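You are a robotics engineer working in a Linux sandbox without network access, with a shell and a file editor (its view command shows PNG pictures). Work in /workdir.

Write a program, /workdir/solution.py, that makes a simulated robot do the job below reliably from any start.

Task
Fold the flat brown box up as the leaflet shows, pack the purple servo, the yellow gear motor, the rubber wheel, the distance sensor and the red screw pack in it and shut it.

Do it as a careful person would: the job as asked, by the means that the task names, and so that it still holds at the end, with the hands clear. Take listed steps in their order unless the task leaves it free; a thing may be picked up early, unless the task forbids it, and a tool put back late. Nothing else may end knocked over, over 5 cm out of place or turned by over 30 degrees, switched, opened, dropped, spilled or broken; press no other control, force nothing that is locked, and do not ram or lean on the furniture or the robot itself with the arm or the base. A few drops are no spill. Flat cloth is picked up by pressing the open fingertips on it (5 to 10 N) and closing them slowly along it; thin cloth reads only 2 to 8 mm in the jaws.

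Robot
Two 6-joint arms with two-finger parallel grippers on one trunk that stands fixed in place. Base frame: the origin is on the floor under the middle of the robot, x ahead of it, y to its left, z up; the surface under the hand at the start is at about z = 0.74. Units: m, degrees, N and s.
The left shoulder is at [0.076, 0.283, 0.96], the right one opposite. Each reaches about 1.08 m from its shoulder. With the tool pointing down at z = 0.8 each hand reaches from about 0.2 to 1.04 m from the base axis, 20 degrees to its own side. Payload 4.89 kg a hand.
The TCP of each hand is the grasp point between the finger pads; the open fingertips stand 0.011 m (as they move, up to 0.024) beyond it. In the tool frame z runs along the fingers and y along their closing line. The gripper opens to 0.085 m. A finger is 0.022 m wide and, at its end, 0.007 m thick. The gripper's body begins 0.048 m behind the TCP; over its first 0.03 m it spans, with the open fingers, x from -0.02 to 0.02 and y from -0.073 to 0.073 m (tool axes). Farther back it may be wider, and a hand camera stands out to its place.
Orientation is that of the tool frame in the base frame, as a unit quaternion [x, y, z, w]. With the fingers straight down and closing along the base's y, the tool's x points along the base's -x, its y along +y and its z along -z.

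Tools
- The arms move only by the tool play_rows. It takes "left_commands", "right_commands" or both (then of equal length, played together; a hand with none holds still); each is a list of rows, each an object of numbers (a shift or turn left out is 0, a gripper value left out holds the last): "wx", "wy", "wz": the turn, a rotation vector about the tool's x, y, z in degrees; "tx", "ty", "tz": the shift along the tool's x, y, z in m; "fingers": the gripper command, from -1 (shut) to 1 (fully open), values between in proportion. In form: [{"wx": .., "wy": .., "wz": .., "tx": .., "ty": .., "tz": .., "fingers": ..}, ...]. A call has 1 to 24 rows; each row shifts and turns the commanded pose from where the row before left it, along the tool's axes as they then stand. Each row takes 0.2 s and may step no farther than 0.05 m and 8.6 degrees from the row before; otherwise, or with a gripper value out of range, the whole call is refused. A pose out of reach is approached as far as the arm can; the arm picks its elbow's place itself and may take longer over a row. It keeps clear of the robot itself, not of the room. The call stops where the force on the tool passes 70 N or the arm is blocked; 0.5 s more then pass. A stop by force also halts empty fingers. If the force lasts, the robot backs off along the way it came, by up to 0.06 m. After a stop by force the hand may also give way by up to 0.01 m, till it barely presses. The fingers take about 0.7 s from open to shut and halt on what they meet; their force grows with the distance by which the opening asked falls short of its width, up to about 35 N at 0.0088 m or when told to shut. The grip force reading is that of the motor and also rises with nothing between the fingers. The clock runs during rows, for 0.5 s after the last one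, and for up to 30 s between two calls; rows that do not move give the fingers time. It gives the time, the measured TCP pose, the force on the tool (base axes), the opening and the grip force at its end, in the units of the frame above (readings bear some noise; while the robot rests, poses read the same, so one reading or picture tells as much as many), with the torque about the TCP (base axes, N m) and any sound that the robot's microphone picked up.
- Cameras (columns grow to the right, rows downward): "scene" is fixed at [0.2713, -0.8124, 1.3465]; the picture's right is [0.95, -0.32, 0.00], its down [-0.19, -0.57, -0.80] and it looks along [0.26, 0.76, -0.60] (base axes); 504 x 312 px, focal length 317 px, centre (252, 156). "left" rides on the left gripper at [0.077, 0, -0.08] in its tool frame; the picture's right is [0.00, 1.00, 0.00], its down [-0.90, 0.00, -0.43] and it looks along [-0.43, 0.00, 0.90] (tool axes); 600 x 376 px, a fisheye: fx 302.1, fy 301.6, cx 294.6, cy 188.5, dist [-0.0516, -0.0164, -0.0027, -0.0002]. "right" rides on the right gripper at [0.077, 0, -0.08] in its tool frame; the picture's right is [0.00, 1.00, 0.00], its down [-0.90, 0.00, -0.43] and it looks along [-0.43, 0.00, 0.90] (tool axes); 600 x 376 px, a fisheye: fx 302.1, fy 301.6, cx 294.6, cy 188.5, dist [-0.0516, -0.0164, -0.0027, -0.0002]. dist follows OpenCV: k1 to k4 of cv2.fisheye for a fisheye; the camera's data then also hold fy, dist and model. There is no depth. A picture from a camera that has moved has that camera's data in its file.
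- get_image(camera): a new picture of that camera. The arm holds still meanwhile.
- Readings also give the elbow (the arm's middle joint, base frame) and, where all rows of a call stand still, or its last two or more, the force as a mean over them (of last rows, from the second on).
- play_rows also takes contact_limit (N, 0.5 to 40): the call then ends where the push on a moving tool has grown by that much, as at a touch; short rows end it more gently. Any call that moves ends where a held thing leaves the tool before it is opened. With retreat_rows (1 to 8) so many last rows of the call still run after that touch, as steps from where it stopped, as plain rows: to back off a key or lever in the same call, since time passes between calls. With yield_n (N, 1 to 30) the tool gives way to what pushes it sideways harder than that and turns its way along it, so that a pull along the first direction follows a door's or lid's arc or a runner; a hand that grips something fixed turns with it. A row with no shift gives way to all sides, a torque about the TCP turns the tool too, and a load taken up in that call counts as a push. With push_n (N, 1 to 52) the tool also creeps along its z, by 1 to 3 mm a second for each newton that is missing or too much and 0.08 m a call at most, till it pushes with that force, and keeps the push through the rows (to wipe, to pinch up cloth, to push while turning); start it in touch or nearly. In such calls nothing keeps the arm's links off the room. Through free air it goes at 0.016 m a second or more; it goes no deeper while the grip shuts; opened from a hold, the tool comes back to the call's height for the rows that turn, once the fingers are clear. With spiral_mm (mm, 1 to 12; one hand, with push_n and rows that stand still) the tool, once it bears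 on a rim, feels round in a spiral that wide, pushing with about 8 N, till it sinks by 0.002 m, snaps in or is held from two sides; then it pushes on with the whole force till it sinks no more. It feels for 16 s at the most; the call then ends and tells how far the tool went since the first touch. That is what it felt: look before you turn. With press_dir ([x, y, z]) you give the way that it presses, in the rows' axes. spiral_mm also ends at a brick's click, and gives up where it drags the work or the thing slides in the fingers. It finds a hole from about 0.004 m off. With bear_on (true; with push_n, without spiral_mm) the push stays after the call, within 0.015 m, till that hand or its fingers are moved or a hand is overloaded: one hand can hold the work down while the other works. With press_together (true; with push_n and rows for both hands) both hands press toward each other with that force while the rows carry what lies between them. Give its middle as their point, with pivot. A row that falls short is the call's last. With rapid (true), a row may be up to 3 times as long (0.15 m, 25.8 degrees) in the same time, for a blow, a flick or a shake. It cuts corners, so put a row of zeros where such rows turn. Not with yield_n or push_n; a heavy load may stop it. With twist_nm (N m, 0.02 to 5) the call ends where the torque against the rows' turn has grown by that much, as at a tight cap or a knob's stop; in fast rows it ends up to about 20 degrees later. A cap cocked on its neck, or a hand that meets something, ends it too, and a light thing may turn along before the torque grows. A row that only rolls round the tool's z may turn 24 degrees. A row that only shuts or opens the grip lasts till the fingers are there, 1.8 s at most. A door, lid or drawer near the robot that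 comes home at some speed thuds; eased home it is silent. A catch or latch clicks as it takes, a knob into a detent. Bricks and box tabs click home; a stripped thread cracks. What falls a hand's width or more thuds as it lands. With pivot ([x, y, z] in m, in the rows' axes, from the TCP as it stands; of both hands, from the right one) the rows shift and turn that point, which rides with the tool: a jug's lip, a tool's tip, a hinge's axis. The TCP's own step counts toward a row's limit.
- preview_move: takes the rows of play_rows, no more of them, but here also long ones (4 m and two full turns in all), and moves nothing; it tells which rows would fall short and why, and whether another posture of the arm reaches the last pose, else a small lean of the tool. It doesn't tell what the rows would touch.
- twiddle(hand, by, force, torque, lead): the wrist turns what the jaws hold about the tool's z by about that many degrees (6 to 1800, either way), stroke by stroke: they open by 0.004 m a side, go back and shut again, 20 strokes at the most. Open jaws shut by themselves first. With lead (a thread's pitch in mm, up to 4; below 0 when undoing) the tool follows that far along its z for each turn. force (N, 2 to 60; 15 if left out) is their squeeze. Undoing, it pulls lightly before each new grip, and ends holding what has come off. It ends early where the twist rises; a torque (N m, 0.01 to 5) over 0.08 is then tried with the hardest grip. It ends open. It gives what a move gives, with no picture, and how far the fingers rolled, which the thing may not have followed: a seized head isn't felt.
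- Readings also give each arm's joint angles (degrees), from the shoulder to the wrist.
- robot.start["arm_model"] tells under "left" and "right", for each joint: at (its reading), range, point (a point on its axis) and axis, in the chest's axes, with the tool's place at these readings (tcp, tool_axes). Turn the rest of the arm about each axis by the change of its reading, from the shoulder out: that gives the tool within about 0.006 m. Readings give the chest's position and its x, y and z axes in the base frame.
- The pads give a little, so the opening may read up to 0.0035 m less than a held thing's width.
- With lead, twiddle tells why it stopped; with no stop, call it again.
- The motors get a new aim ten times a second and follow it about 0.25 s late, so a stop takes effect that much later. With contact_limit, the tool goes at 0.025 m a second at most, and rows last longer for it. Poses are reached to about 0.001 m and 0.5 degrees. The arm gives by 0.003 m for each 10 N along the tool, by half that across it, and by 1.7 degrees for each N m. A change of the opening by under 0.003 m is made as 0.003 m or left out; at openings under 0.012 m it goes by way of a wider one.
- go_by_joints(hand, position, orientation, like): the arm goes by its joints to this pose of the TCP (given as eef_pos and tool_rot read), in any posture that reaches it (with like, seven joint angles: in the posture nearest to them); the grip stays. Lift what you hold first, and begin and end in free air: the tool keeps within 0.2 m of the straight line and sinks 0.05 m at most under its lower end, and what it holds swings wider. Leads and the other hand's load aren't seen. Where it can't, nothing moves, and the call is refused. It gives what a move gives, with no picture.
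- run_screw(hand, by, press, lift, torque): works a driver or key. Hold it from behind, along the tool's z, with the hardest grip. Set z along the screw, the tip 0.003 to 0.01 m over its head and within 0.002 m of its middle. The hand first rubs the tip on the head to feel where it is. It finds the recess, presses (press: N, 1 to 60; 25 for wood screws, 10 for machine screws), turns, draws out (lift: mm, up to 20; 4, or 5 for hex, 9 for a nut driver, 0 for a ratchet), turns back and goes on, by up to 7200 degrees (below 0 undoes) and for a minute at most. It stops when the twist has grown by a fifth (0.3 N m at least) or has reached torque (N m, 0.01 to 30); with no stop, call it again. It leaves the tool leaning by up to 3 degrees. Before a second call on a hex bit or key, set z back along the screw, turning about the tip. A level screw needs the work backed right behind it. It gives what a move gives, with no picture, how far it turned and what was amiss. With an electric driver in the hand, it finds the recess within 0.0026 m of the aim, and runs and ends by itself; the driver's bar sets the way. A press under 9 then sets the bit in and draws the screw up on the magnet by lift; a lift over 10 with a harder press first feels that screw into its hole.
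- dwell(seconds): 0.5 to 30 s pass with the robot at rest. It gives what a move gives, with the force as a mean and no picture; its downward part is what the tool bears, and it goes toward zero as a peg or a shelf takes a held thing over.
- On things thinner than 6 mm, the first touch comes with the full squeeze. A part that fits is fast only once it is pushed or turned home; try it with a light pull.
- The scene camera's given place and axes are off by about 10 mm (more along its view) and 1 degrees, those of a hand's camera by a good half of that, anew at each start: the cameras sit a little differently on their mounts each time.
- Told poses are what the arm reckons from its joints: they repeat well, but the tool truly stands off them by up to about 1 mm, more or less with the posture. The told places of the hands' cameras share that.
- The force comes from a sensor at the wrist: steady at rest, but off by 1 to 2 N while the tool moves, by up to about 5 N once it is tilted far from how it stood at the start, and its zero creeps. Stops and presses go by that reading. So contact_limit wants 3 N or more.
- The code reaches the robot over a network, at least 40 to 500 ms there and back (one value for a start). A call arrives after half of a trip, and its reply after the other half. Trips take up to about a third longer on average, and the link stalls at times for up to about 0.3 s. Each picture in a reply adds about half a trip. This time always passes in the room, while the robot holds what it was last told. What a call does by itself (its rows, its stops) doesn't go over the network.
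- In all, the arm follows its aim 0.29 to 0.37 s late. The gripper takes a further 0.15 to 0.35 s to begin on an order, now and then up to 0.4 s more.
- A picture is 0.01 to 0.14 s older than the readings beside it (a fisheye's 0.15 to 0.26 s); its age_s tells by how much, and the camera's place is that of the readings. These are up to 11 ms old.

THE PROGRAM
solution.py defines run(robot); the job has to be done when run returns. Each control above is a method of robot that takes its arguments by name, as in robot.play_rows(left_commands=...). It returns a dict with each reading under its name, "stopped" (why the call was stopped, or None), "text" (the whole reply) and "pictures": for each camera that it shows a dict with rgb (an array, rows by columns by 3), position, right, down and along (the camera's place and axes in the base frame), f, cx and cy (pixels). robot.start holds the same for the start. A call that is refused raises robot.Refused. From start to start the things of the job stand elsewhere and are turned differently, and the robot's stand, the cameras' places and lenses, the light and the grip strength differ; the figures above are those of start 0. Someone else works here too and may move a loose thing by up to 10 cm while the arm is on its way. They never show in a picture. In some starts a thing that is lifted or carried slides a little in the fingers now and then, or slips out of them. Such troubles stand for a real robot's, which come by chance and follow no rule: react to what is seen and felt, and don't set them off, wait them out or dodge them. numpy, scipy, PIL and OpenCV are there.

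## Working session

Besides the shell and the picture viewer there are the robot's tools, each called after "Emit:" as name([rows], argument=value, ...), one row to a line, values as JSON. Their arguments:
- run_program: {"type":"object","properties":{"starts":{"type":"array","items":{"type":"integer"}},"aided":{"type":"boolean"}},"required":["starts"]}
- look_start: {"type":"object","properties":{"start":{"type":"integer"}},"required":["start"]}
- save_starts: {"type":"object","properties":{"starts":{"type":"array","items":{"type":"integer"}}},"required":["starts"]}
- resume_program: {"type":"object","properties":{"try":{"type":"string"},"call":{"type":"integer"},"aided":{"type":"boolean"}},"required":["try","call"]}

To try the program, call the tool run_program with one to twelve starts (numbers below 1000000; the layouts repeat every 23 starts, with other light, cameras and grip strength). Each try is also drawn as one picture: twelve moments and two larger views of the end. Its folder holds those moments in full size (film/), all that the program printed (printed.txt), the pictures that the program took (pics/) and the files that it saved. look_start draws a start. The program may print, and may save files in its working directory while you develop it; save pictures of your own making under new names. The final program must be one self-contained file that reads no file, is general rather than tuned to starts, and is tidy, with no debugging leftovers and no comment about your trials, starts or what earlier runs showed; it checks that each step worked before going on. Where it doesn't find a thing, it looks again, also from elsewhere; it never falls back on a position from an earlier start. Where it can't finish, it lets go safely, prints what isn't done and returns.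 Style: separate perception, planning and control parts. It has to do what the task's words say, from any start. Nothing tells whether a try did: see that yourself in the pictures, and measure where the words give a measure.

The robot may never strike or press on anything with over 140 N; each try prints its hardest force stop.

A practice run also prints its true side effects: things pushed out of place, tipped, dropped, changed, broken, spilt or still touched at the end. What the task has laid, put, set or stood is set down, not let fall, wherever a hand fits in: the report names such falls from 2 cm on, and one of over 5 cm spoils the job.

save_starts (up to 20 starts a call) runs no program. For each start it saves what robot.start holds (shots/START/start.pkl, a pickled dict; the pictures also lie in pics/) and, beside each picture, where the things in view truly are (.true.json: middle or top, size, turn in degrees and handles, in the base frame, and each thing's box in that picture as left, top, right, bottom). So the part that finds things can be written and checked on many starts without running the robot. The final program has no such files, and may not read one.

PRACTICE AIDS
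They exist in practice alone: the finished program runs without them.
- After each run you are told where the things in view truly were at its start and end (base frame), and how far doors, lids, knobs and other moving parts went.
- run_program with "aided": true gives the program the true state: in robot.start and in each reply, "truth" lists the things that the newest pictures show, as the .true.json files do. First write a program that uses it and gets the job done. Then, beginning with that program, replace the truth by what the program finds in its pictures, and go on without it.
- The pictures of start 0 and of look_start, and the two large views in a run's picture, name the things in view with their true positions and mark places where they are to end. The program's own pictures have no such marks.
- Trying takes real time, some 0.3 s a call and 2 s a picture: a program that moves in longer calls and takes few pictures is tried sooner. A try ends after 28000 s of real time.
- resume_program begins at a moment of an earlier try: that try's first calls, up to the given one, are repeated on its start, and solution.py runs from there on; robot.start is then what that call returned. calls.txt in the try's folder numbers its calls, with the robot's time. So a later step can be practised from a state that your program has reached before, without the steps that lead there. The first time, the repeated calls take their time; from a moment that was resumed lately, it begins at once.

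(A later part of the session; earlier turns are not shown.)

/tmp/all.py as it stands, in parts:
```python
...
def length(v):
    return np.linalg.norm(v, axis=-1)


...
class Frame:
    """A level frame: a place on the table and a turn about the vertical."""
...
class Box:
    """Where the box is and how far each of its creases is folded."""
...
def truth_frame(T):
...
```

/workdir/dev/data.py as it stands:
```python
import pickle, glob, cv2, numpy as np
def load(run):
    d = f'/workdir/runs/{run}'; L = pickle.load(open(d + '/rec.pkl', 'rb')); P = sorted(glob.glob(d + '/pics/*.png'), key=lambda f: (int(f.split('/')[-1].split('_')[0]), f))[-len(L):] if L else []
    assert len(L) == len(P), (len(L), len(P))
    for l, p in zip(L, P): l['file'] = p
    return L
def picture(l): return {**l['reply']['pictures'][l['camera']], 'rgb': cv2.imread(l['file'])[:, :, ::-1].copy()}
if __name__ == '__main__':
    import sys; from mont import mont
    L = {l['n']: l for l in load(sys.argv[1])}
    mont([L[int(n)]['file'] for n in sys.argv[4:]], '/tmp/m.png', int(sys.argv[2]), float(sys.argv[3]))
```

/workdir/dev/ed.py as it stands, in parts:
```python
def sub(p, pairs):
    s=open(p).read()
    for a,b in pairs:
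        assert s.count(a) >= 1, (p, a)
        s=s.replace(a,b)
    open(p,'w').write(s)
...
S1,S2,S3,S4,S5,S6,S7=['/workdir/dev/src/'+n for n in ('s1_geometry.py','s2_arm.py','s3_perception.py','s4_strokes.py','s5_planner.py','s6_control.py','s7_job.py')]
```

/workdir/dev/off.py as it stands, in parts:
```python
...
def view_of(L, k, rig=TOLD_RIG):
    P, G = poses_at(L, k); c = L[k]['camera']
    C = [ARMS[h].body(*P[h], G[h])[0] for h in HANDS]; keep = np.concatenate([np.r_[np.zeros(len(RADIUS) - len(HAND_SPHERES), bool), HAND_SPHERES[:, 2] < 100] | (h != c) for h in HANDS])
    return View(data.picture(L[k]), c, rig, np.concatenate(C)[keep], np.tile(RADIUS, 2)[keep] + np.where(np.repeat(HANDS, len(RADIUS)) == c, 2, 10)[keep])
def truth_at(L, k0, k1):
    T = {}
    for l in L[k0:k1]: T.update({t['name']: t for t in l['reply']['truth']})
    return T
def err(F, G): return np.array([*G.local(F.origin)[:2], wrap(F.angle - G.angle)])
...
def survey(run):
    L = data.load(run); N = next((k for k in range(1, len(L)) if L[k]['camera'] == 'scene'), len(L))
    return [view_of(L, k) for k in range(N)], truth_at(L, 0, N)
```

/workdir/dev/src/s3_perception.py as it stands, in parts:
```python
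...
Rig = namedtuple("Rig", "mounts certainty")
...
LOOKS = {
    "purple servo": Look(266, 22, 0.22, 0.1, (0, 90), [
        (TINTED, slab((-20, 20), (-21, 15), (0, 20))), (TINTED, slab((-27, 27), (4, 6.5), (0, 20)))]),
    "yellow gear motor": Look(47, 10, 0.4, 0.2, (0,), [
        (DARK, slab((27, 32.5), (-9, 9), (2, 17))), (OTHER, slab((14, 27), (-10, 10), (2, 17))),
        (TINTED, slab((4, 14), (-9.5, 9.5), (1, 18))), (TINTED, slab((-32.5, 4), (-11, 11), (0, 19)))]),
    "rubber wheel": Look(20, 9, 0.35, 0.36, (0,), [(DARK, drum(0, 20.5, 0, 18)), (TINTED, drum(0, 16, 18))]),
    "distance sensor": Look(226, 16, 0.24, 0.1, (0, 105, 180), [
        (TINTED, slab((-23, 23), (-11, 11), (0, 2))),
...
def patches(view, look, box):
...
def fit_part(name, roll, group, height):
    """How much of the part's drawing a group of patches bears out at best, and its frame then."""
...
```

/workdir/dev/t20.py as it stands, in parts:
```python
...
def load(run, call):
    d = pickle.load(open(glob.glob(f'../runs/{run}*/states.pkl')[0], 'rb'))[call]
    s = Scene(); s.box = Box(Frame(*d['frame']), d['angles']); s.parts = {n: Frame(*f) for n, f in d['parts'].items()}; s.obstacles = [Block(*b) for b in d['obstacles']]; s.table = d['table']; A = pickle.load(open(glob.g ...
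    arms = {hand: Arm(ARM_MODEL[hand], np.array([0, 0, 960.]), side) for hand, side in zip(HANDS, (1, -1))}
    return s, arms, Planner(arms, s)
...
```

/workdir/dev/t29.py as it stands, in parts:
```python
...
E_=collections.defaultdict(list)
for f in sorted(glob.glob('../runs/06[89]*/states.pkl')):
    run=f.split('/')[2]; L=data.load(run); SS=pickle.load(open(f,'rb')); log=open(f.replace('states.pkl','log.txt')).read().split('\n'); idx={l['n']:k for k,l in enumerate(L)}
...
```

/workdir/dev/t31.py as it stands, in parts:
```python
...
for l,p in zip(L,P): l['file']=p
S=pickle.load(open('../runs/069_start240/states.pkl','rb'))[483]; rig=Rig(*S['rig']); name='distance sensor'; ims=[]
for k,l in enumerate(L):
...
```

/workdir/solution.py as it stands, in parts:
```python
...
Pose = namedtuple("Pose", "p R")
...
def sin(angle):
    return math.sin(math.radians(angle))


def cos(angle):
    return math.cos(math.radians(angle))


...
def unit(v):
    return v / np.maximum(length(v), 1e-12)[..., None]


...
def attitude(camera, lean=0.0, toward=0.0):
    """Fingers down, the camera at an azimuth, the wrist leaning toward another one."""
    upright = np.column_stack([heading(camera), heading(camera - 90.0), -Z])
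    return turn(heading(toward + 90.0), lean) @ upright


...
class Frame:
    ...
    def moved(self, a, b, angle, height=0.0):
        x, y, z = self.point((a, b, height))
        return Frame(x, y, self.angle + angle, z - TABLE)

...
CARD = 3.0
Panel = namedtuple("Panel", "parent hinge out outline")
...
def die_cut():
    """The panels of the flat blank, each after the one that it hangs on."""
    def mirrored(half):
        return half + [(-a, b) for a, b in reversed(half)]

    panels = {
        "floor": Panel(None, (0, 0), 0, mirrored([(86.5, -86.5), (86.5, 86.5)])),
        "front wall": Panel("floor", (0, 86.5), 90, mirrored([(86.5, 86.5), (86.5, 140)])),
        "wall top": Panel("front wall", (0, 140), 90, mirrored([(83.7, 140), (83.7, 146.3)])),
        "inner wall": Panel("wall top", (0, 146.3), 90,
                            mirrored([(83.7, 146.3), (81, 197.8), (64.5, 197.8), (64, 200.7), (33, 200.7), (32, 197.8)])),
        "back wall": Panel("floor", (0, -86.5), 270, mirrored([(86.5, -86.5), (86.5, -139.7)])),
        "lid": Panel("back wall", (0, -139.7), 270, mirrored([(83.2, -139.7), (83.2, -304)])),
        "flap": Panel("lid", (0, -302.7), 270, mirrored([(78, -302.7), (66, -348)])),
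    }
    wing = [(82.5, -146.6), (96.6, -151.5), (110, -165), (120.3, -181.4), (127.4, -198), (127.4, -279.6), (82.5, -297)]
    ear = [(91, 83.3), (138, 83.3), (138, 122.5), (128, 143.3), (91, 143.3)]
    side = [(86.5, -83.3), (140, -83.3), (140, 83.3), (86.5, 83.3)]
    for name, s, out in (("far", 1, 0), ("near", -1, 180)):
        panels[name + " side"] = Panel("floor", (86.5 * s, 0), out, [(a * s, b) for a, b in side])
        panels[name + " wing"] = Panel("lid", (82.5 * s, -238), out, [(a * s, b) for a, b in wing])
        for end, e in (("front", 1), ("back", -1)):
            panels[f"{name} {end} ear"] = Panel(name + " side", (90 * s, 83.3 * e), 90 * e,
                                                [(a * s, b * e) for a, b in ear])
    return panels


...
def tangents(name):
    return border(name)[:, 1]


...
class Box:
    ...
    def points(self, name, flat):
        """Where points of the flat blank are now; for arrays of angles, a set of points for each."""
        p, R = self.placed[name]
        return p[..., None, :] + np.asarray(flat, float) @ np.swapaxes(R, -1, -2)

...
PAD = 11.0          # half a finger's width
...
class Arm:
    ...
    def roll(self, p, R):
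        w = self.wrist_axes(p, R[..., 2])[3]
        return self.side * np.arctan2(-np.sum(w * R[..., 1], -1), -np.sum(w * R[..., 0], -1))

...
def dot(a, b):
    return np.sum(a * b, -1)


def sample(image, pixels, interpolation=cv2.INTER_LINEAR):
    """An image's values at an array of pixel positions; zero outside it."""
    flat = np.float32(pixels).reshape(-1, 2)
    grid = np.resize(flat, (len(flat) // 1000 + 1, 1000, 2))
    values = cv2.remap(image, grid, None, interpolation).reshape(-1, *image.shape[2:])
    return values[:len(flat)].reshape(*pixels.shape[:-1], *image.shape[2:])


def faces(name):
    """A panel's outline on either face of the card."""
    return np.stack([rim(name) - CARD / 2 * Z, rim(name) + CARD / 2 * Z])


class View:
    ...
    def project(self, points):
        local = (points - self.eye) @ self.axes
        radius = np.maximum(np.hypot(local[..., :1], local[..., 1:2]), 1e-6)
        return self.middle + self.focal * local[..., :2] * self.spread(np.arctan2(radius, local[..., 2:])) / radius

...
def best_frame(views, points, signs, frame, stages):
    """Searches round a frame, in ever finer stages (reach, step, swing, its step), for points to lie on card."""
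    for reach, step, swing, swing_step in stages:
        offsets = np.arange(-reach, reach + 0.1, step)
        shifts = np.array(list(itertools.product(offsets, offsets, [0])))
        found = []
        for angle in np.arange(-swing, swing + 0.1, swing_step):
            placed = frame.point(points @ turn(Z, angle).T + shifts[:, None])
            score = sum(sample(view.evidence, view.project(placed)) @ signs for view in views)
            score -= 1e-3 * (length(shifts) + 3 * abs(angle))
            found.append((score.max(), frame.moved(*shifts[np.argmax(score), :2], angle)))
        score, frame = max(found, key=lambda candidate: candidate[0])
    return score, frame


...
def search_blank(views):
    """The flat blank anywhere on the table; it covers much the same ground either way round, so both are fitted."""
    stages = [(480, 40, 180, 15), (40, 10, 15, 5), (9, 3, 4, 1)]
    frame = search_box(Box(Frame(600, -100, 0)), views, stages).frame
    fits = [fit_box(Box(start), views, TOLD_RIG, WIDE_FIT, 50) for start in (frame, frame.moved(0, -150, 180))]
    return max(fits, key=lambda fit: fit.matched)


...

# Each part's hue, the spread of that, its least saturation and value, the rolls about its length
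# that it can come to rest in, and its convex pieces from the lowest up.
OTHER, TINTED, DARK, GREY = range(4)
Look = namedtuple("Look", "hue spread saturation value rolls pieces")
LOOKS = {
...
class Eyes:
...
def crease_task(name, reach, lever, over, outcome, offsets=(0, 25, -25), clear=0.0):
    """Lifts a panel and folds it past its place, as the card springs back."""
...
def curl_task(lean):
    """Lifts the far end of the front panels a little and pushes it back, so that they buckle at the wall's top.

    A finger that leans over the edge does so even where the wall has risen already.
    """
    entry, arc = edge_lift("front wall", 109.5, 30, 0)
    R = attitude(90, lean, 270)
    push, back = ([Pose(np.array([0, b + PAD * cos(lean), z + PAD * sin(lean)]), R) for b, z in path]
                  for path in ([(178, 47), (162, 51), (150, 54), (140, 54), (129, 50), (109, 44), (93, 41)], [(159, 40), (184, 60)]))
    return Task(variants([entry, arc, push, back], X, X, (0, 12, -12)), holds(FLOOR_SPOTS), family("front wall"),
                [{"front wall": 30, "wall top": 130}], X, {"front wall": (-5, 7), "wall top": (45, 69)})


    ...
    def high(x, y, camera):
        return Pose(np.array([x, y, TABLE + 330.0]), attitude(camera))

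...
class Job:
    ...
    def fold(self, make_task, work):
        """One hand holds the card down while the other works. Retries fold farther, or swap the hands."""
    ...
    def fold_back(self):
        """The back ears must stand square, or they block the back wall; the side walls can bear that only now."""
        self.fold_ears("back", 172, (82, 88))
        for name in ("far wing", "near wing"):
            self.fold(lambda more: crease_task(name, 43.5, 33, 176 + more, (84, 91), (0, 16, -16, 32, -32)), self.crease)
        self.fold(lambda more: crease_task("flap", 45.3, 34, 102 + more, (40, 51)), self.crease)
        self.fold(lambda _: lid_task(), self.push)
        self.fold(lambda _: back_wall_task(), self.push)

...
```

```bash
cd /workdir/dev; export OMP_NUM_THREADS=1; cp -r src src_v10; cat ed.py; cat off.py | head -40; cat > t30.py <<'EOF'
from off import *
import collections
E_=collections.defaultdict(list)
name='distance sensor'
for f in sorted(glob.glob('../runs/06[89]*/states.pkl')):
    run=f.split('/')[2]; L=data.load(run); SS=pickle.load(open(f,'rb')); log=open(f.replace('states.pkl','log.txt')).read().split('\n'); idx={l['n']:k for k,l in enumerate(L)}
    n0=min(SS); V=[view_of(L,k,Rig(*SS[n0]['rig'])) for k in range(5)]; box=Box(Frame(*SS[n0]['frame']))
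    def sh(V,box):
        found=sorted((p for v in V for p in patches(v,LOOKS[name],box)),key=lambda p:p.doubt)
        out=[]
        while found:
            place=found[0].place
            g=[p for p in found if length(p.place-place)<35][:3]; found=[p for p in found if length(p.place-place)>=35]
            out.append([round(float(fit_part(name,r,g,0)[0]),2) for r in (0,105,180)])
        return out
    print(run,'high',sh(V,box))
    for l in log:
        if ' see ' in l and name in l:
            n=int(l.split()[0][1:]); S=SS[max(k for k in SS if k<n)]; k=idx[n]
            T=truth_at(L,0,k+1)
            print('   close',n,sh([view_of(L,k,Rig(*S['rig']))],Box(truth_frame(T),S['angles'])))
EOF
timeout 550 python3 t30.py
```

```text
def sub(p, pairs):
    s=open(p).read()
    for a,b in pairs:
        assert s.count(a) >= 1, (p, a)
        s=s.replace(a,b)
    open(p,'w').write(s)
def cut(p, start, end, new):
    s=open(p).read(); i=s.index(start); j=s.index(end, i) if end else len(s)
    open(p,'w').write(s[:i]+new+s[j:])
S1,S2,S3,S4,S5,S6,S7=['/workdir/dev/src/'+n for n in ('s1_geometry.py','s2_arm.py','s3_perception.py','s4_strokes.py','s5_planner.py','s6_control.py','s7_job.py')]
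import glob, pickle, time, sys
_src = ''.join(open(f).read() for f in sorted(glob.glob('/workdir/dev/src/s*.py'))) + open('/workdir/dev/model0.py').read() + open('/workdir/dev/stub.py').read()
open('/tmp/all.py', 'w').write(_src); exec(compile(_src, '/tmp/all.py', 'exec'))
import data
np.set_printoptions(suppress=True, linewidth=200, precision=2)
ARMS = {h: Arm(ARM_MODEL[h], np.array([0, 0, 960.]), s) for h, s in zip(HANDS, (1, -1))}
CAM_R = np.array([[0, 1, 0], [-0.9027, 0, -0.4303], [-0.4303, 0, 0.9027]]).T
def tool_of(pic):
    R = np.column_stack([pic[k] for k in ('right', 'down', 'along')]) @ CAM_R.T
    return Pose(pic['position'] * 1000 - R @ [77, 0, -80 - TIP], R)
def poses_at(L, k):
    if 'poses' in L[k]: return {h: Pose(*p) for h, p in L[k]['poses'].items()}, L[k]['gaps']
    P = dict(PARK); n = L[k]['n']
    for l in L[max(k - 2, 0):k + 3]:
        if abs(l['n'] - n) <= 2 and l['camera'] != 'scene': P[l['camera']] = tool_of(l['reply']['pictures'][l['camera']])
    return P, dict.fromkeys(HANDS, 0.)
def view_of(L, k, rig=TOLD_RIG):
    P, G = poses_at(L, k); c = L[k]['camera']
    C = [ARMS[h].body(*P[h], G[h])[0] for h in HANDS]; keep = np.concatenate([np.r_[np.zeros(len(RADIUS) - len(HAND_SPHERES), bool), HAND_SPHERES[:, 2] < 100] | (h != c) for h in HANDS])
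    return View(data.picture(L[k]), c, rig, np.concatenate(C)[keep], np.tile(RADIUS, 2)[keep] + np.where(np.repeat(HANDS, len(RADIUS)) == c, 2, 10)[keep])
def truth_at(L, k0, k1):
    T = {}
    for l in L[k0:k1]: T.update({t['name']: t for t in l['reply']['truth']})
    return T
def err(F, G): return np.array([*G.local(F.origin)[:2], wrap(F.angle - G.angle)])
def draw(v, box=None, ev=False):
    im = np.uint8(np.clip(v.rgb * 200, 0, 255))[:, :, ::-1].copy()
    if ev: im[v.evidence > 0] = im[v.evidence > 0] // 2 + (0, 100, 0); im[v.evidence < 0] = im[v.evidence < 0] // 2 + (100, 0, 0); im[~v.clear] //= 3
    for n in PANELS if box else []:
        cv2.polylines(im, [np.int32(16 * v.project(box.points(n, rim(n))))], True, (0, 0, 255), 1, cv2.LINE_AA, 4)
    return im
def tile(ims, cols=3, out='/tmp/m.png', s=1):
    h = max(i.shape[0] for i in ims); w = max(i.shape[1] for i in ims); W = np.zeros((h * -(-len(ims) // cols), w * cols, 3), np.uint8)
    for k, i in enumerate(ims): W[k // cols * h:, k % cols * w:][:i.shape[0], :i.shape[1]] = i
    cv2.imwrite(out, cv2.resize(W, None, fx=s, fy=s, interpolation=cv2.INTER_AREA))
RUNS = [f'054_start{s}' for s in (42, 32, 40, 35, 29)] + [f'053_start{s}' for s in (25, 41, 27)]

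def survey(run):
    L = data.load(run); N = next((k for k in range(1, len(L)) if L[k]['camera'] == 'scene'), len(L))
    return [view_of(L, k) for k in range(N)], truth_at(L, 0, N)
068_start150 high [[0.44, 0.11, -0.12]]
   close 476 [[0.63, 0.28, -0.04]]
   close 490 [[0.65, 0.32, -0.04]]
068_start151 high [[0.33, 0.22, -0.08]]
   close 450 [[0.43, 0.23, -0.15]]
   close 455 [[0.65, 0.34, 0.04]]
   close 460 [[0.38, 0.22, -0.2]]
   close 465 [[0.64, 0.33, 0.02]]
   close 479 [[0.64, 0.32, 0.04]]
   close 484 [[0.39, 0.19, -0.23]]
   close 489 [[0.63, 0.33, 0.01]]
   close 494 [[0.39, 0.22, -0.18]]
   close 508 [[0.65, 0.32, 0.04]]
   close 513 [[0.38, 0.2, -0.23]]
   close 518 [[0.65, 0.3, 0.01]]
   close 532 [[0.52, 0.3, 0.01]]
068_start152 high [[0.36, 0.19, -0.08]]
   close 477 [[0.67, 0.33, -0.0]]
   close 491 [[0.5, 0.27, -0.03]]
068_start153 high [[0.49, 0.28, -0.03]]
   close 518 [[0.54, 0.21, -0.07]]
   close 522 [[0.67, 0.33, 0.03]]
   close 536 [[0.48, 0.23, -0.08]]
068_start154 high [[0.42, 0.09, -0.0]]
   close 470 [[0.67, 0.31, 0.05]]
   close 484 [[0.47, 0.21, -0.1]]
068_start155 high [[0.48, 0.27, -0.05]]
   close 484 [[0.65, 0.31, 0.04]]
   close 498 [[0.55, 0.28, -0.02]]
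068_start171 high [[0.5, 0.23, -0.13]]
   close 567 [[0.48, 0.19, -0.11]]
   close 581 [[0.49, 0.23, -0.05]]
068_start202 high [[0.25, 0.08, -0.26]]
   close 500 [[0.53, 0.21, -0.09]]
   close 580 [[0.51, 0.23, -0.11]]
   close 594 [[0.54, 0.24, -0.11]]
069_start230 high [[0.43, 0.19, -0.06]]
   close 471 [[0.4, 0.17, -0.15]]
   close 486 [[0.51, 0.27, -0.1]]
069_start240 high [[0.45, 0.24, -0.11]]
   close 486 [[0.43, 0.16, -0.12]]
   close 503 [[0.47, 0.21, -0.08]]
069_start241 high [[0.39, 0.18, -0.21]]
   close 471 [[0.46, 0.17, -0.15]]
   close 487 [[0.55, 0.28, -0.11]]
069_start244 high [[0.39, 0.22, -0.14]]
   close 473 [[0.64, 0.33, 0.04]]
   close 488 [[0.69, 0.36, 0.1]]
069_start245 high [[0.57, 0.31, -0.01]]
   close 472 [[0.66, 0.33, -0.01]]
   close 490 [[0.67, 0.31, 0.01]]
   close 504 [[0.54, 0.27, -0.1]]
069_start248 high [[0.32, 0.07, -0.31]]
   close 508 [[0.42, 0.2, -0.15]]
   close 522 [[0.47, 0.23, -0.09]]
069_start249 high [[0.53, 0.32, -0.01]]
   close 518 [[0.68, 0.32, 0.02]]
   close 532 [[0.46, 0.21, -0.1]]
069_start250 high [[0.29, 0.09, -0.3]]
   close 470 [[0.39, 0.17, -0.16]]
   close 484 [[0.49, 0.22, -0.11]]
069_start251 high [[0.37, 0.18, -0.21]]
   close 476 [[0.57, 0.3, -0.04]]
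   close 490 [[0.6, 0.27, -0.02]]
069_start252 high [[0.45, 0.25, -0.03]]
   close 495 [[0.51, 0.23, -0.04]]
   close 509 [[0.46, 0.25, -0.13]]
```

```bash
cd /workdir/dev; awk 'length>120{print FILENAME":"FNR": "length": "$0}' src/*.py; cat > unused.py <<'EOF'
import ast, glob, collections, re
src=''.join(open(f).read() for f in sorted(glob.glob('src/s*.py')))
t=ast.parse(src)
names=collections.Counter(re.findall(r'[A-Za-z_][A-Za-z_0-9]*', re.sub(r'""".*?"""|#.*', '', src, flags=0)))
defs=set()
for n in ast.walk(t):
    if isinstance(n,(ast.FunctionDef,ast.ClassDef)): defs.add(n.name)
    if isinstance(n,ast.Name) and isinstance(n.ctx,ast.Store): defs.add(n.id)
    if isinstance(n,ast.Attribute) and isinstance(n.ctx,ast.Store): defs.add(n.attr)
    if isinstance(n,ast.alias): defs.add(n.asname or n.name)
print([d for d in defs if names[d]<2])
for f in ast.walk(t):
    if isinstance(f,ast.FunctionDef):
        st={n.id for n in ast.walk(f) if isinstance(n,ast.Name) and isinstance(n.ctx,ast.Store)}|{a.arg for a in f.args.args}
        ld={n.id for n in ast.walk(f) if isinstance(n,ast.Name) and isinstance(n.ctx,ast.Load)}
        u=[x for x in st-ld if not x.startswith('_') and x!='self']
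        if u: print(f.name,u)
EOF
python3 unused.py
```

```text
src/s1_geometry.py:133: 122:                             mirrored([(83.7, 146.3), (81, 197.8), (64.5, 197.8), (64, 200.7), (33, 200.7), (32, 197.8)])),
src/s1_geometry.py:172: 122:     return np.array([(a + (k + 0.5) / count * (b - a), unit(b - a)) for a, b in zip(corners, np.roll(corners, -1, axis=0))
src/s3_perception.py:111: 129:             normal = unit((self.project(box.points(name, faces(name)[0] + tangents(name))) - pixels[0])[:, ::-1] * (side, -side))
src/s3_perception.py:179: 122:             slope = np.stack([dot(view.project(points + axis) - view.project(points), normals) for axis in (X, Y, Z)], -1)
src/s3_perception.py:197: 124:         box = Box(start.frame.moved(*shift), {**start.angles, **{n: start.angles[n] + by for n, by in zip(creases, folds)}})
src/s3_perception.py:223: 126:         score += dot(on_edge, np.minimum(length(ahead - pixels), 1)) + dot(sample(evidence, view.project(points)), area) / 150
src/s3_perception.py:265: 124: PLAIN = ([(u, v) for u in (-150, -50, 50, 150) for v in (42, -48, -140)] + [(u, v) for u in (-98, 0, 100) for v in (0, 110)]
src/s3_perception.py:266: 122:          + [(u, v) for u in (-90, 50, 75, 185) for v in (-70, -120)] + [(u, v) for u in (-200, 200) for v in (-60, 0, 50)]
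src/s4_strokes.py:56: 125:         arc.append(Pose(root + (PAD + radius * cos(t) + CARD / 2 * sin(t)) * out + (radius * sin(t) - 2.5 * (t > 0)) * Z, R))
src/s4_strokes.py:108: 133:                   for path in ([(178, 47), (162, 51), (150, 54), (140, 54), (129, 50), (109, 44), (93, 41)], [(159, 40), (184, 60)]))
src/s4_strokes.py:188: 122:     pinch = Pose(np.array([*panel.hinge, 28.0]) + (28 / math.tan(math.radians(angle)) - 3 * (wall == "front wall")) * out,
src/s5_planner.py:171: 124:             upright = [Pose(p, low.R) for low, high in ((start, first), (end, last)) for p in np.linspace(low.p, high.p, 5)]
src/s7_job.py:214: 121:             self.fold(lambda more: crease_task(name, 43.5, 33, 176 + more, (84, 91), (0, 16, -16, 32, -32)), self.crease)
[]
```

```bash
cd /workdir/dev; cat > e1.py <<'EOF'
from ed import *
sub(S1, [
('''        "inner wall": Panel("wall top", (0, 146.3), 90,
                            mirrored([(83.7, 146.3), (81, 197.8), (64.5, 197.8), (64, 200.7), (33, 200.7), (32, 197.8)])),
''','''        "inner wall": Panel("wall top", (0, 146.3), 90, mirrored([(83.7, 146.3), (81, 197.8), *tab])),
'''),
('''    panels = {
''','''    tab = [(64.5, 197.8), (64, 200.7), (33, 200.7), (32, 197.8)]
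    panels = {
'''),
('''    return np.array([(a + (k + 0.5) / count * (b - a), unit(b - a)) for a, b in zip(corners, np.roll(corners, -1, axis=0))
                     for count in [math.ceil(length(b - a) / 9)] for k in range(count)])
''','''    found = []
    for a, b in zip(corners, np.roll(corners, -1, axis=0)):
        count = math.ceil(length(b - a) / 9)
        found += [(a + (k + 0.5) / count * (b - a), unit(b - a)) for k in range(count)]
    return np.array(found)
'''),
])
sub(S3, [
('''            normal = unit((self.project(box.points(name, faces(name)[0] + tangents(name))) - pixels[0])[:, ::-1] * (side, -side))
''','''            along = self.project(box.points(name, faces(name)[0] + tangents(name))) - pixels[0]
            normal = unit(along[:, ::-1] * (side, -side))
'''),
('''            slope = np.stack([dot(view.project(points + axis) - view.project(points), normals) for axis in (X, Y, Z)], -1)
''','''            slope = dot(view.project(points + np.eye(3)[:, None]) - view.project(points), normals).T
'''),
('''        box = Box(start.frame.moved(*shift), {**start.angles, **{n: start.angles[n] + by for n, by in zip(creases, folds)}})
''','''        angles = {name: start.angles[name] + by for name, by in zip(creases, folds)}
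        box = Box(start.frame.moved(*shift), {**start.angles, **angles})
'''),
('''        score += dot(on_edge, np.minimum(length(ahead - pixels), 1)) + dot(sample(evidence, view.project(points)), area) / 150
''','''        score += dot(on_edge, np.minimum(length(ahead - pixels), 1))
        score += dot(sample(evidence, view.project(points)), area) / 150
'''),
('''PLAIN = ([(u, v) for u in (-150, -50, 50, 150) for v in (42, -48, -140)] + [(u, v) for u in (-98, 0, 100) for v in (0, 110)]
         + [(u, v) for u in (-90, 50, 75, 185) for v in (-70, -120)] + [(u, v) for u in (-200, 200) for v in (-60, 0, 50)]
         + [(u, 120) for u in (-150, 50, 150)])
''','''PLAIN = [place for us, vs in (((-150, -50, 50, 150), (42, -48, -140)), ((-98, 0, 100), (0, 110)),
                              ((-90, 50, 75, 185), (-70, -120)), ((-200, 200), (-60, 0, 50)), ((-150, 50, 150), (120,)))
         for place in itertools.product(us, vs)]
'''),
('''# Each part's hue, the spread of that, its least saturation and value, the rolls about its length
# that it can come to rest in, and its convex pieces from the lowest up.
OTHER, TINTED, DARK, GREY = range(4)
''','''# The shades that a piece of a part can have; a tinted one has the part's own colour.
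OTHER, TINTED, DARK, GREY = range(4)
# Each part's hue, the spread of that, its least saturation and value, the rolls about its length
# that it can come to rest in, and its convex pieces from the lowest up.
'''),
])
sub(S4, [
('''        arc.append(Pose(root + (PAD + radius * cos(t) + CARD / 2 * sin(t)) * out + (radius * sin(t) - 2.5 * (t > 0)) * Z, R))
''','''        height = radius * sin(t) - 2.5 * (t > 0)
        arc.append(Pose(root + (PAD + radius * cos(t) + CARD / 2 * sin(t)) * out + height * Z, R))
'''),
('''    push, back = ([Pose(np.array([0, b + PAD * cos(lean), z + PAD * sin(lean)]), R) for b, z in path]
                  for path in ([(178, 47), (162, 51), (150, 54), (140, 54), (129, 50), (109, 44), (93, 41)], [(159, 40), (184, 60)]))
''','''    paths = [(178, 47), (162, 51), (150, 54), (140, 54), (129, 50), (109, 44), (93, 41)], [(159, 40), (184, 60)]
    push, back = ([Pose(np.array([0, b + PAD * cos(lean), z + PAD * sin(lean)]), R) for b, z in path] for path in paths)
'''),
('''    pinch = Pose(np.array([*panel.hinge, 28.0]) + (28 / math.tan(math.radians(angle)) - 3 * (wall == "front wall")) * out,
                 attitude(panel.out + 90, 90 - angle, panel.out))
''','''    overhang = 28 * cos(angle) / sin(angle) - CARD * (wall == "front wall")
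    pinch = Pose(np.array([*panel.hinge, 28.0]) + overhang * out, attitude(panel.out + 90, 90 - angle, panel.out))
'''),
])
sub(S5, [
('''            upright = [Pose(p, low.R) for low, high in ((start, first), (end, last)) for p in np.linspace(low.p, high.p, 5)]
''','''            upright = [Pose(p, low.R) for low, high in ((start, first), (end, last))
                       for p in np.linspace(low.p, high.p, 5)]
'''),
])
sub(S7, [
('''        for name in ("far wing", "near wing"):
            self.fold(lambda more: crease_task(name, 43.5, 33, 176 + more, (84, 91), (0, 16, -16, 32, -32)), self.crease)
''','''        offsets = (0, 16, -16, 32, -32)
        for name in ("far wing", "near wing"):
            self.fold(lambda more: crease_task(name, 43.5, 33, 176 + more, (84, 91), offsets), self.crease)
'''),
])
for p in (S1,S2,S3,S4,S5,S6):
    s=open(p).read().rstrip('\n')+'\n\n\n'; open(p,'w').write(s)
EOF
python3 e1.py; awk 'length>120{print FILENAME":"FNR": "length": "$0}' src/*.py; cat > mkf.sh <<'EOF'
cd /workdir/dev; cat src/s1*.py src/s2*.py src/s3*.py src/s4*.py src/s5*.py src/s6*.py src/s7*.py > ../solution.py; python3 -m py_compile ../solution.py
EOF
sh mkf.sh; wc ../solution.py; export OMP_NUM_THREADS=1; python3 - <<'EOF'
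import sys; sys.path.insert(0,'/workdir/dev')
import glob, numpy as np
def load(d):
    g={}; exec(''.join(open(f).read() for f in sorted(glob.glob(f'/workdir/dev/{d}/s*.py'))), g); return g
A,B=load('src_v10'),load('src')
print(sorted(A['PLAIN'])==sorted(B['PLAIN']), A['PANELS']==B['PANELS'], all(np.allclose(A['border'](n),B['border'](n)) for n in A['PANELS']))
for f in (lambda g:g['curl_task'](25).strokes, lambda g:g['drags']('front wall',88,(10,20,5)), lambda g:g['drags']('far side',80,(10,20,5)), lambda g:g['crease_task']('flap',45,34,102,(40,51)).strokes):
    a,b=f(A),f(B); print(all(np.allclose(p.p,q.p) and np.allclose(p.R,q.R) for s,t in zip(a,b) for l,m in zip(s.legs,t.legs) for p,q in zip(l,m)))
EOF
python3 - <<'EOF'
from off import *
V,T=survey('069_start230'); t=time.time(); f=search_blank(V[:5]); print(f.matched, err(f.box.frame,truth_frame(T)), time.time()-t)
EOF
```

```text
 1786 11107 89173 ../solution.py
True True True
True
True
True
True
729 [-1.52  1.4   0.03] 2.0206775665283203
```

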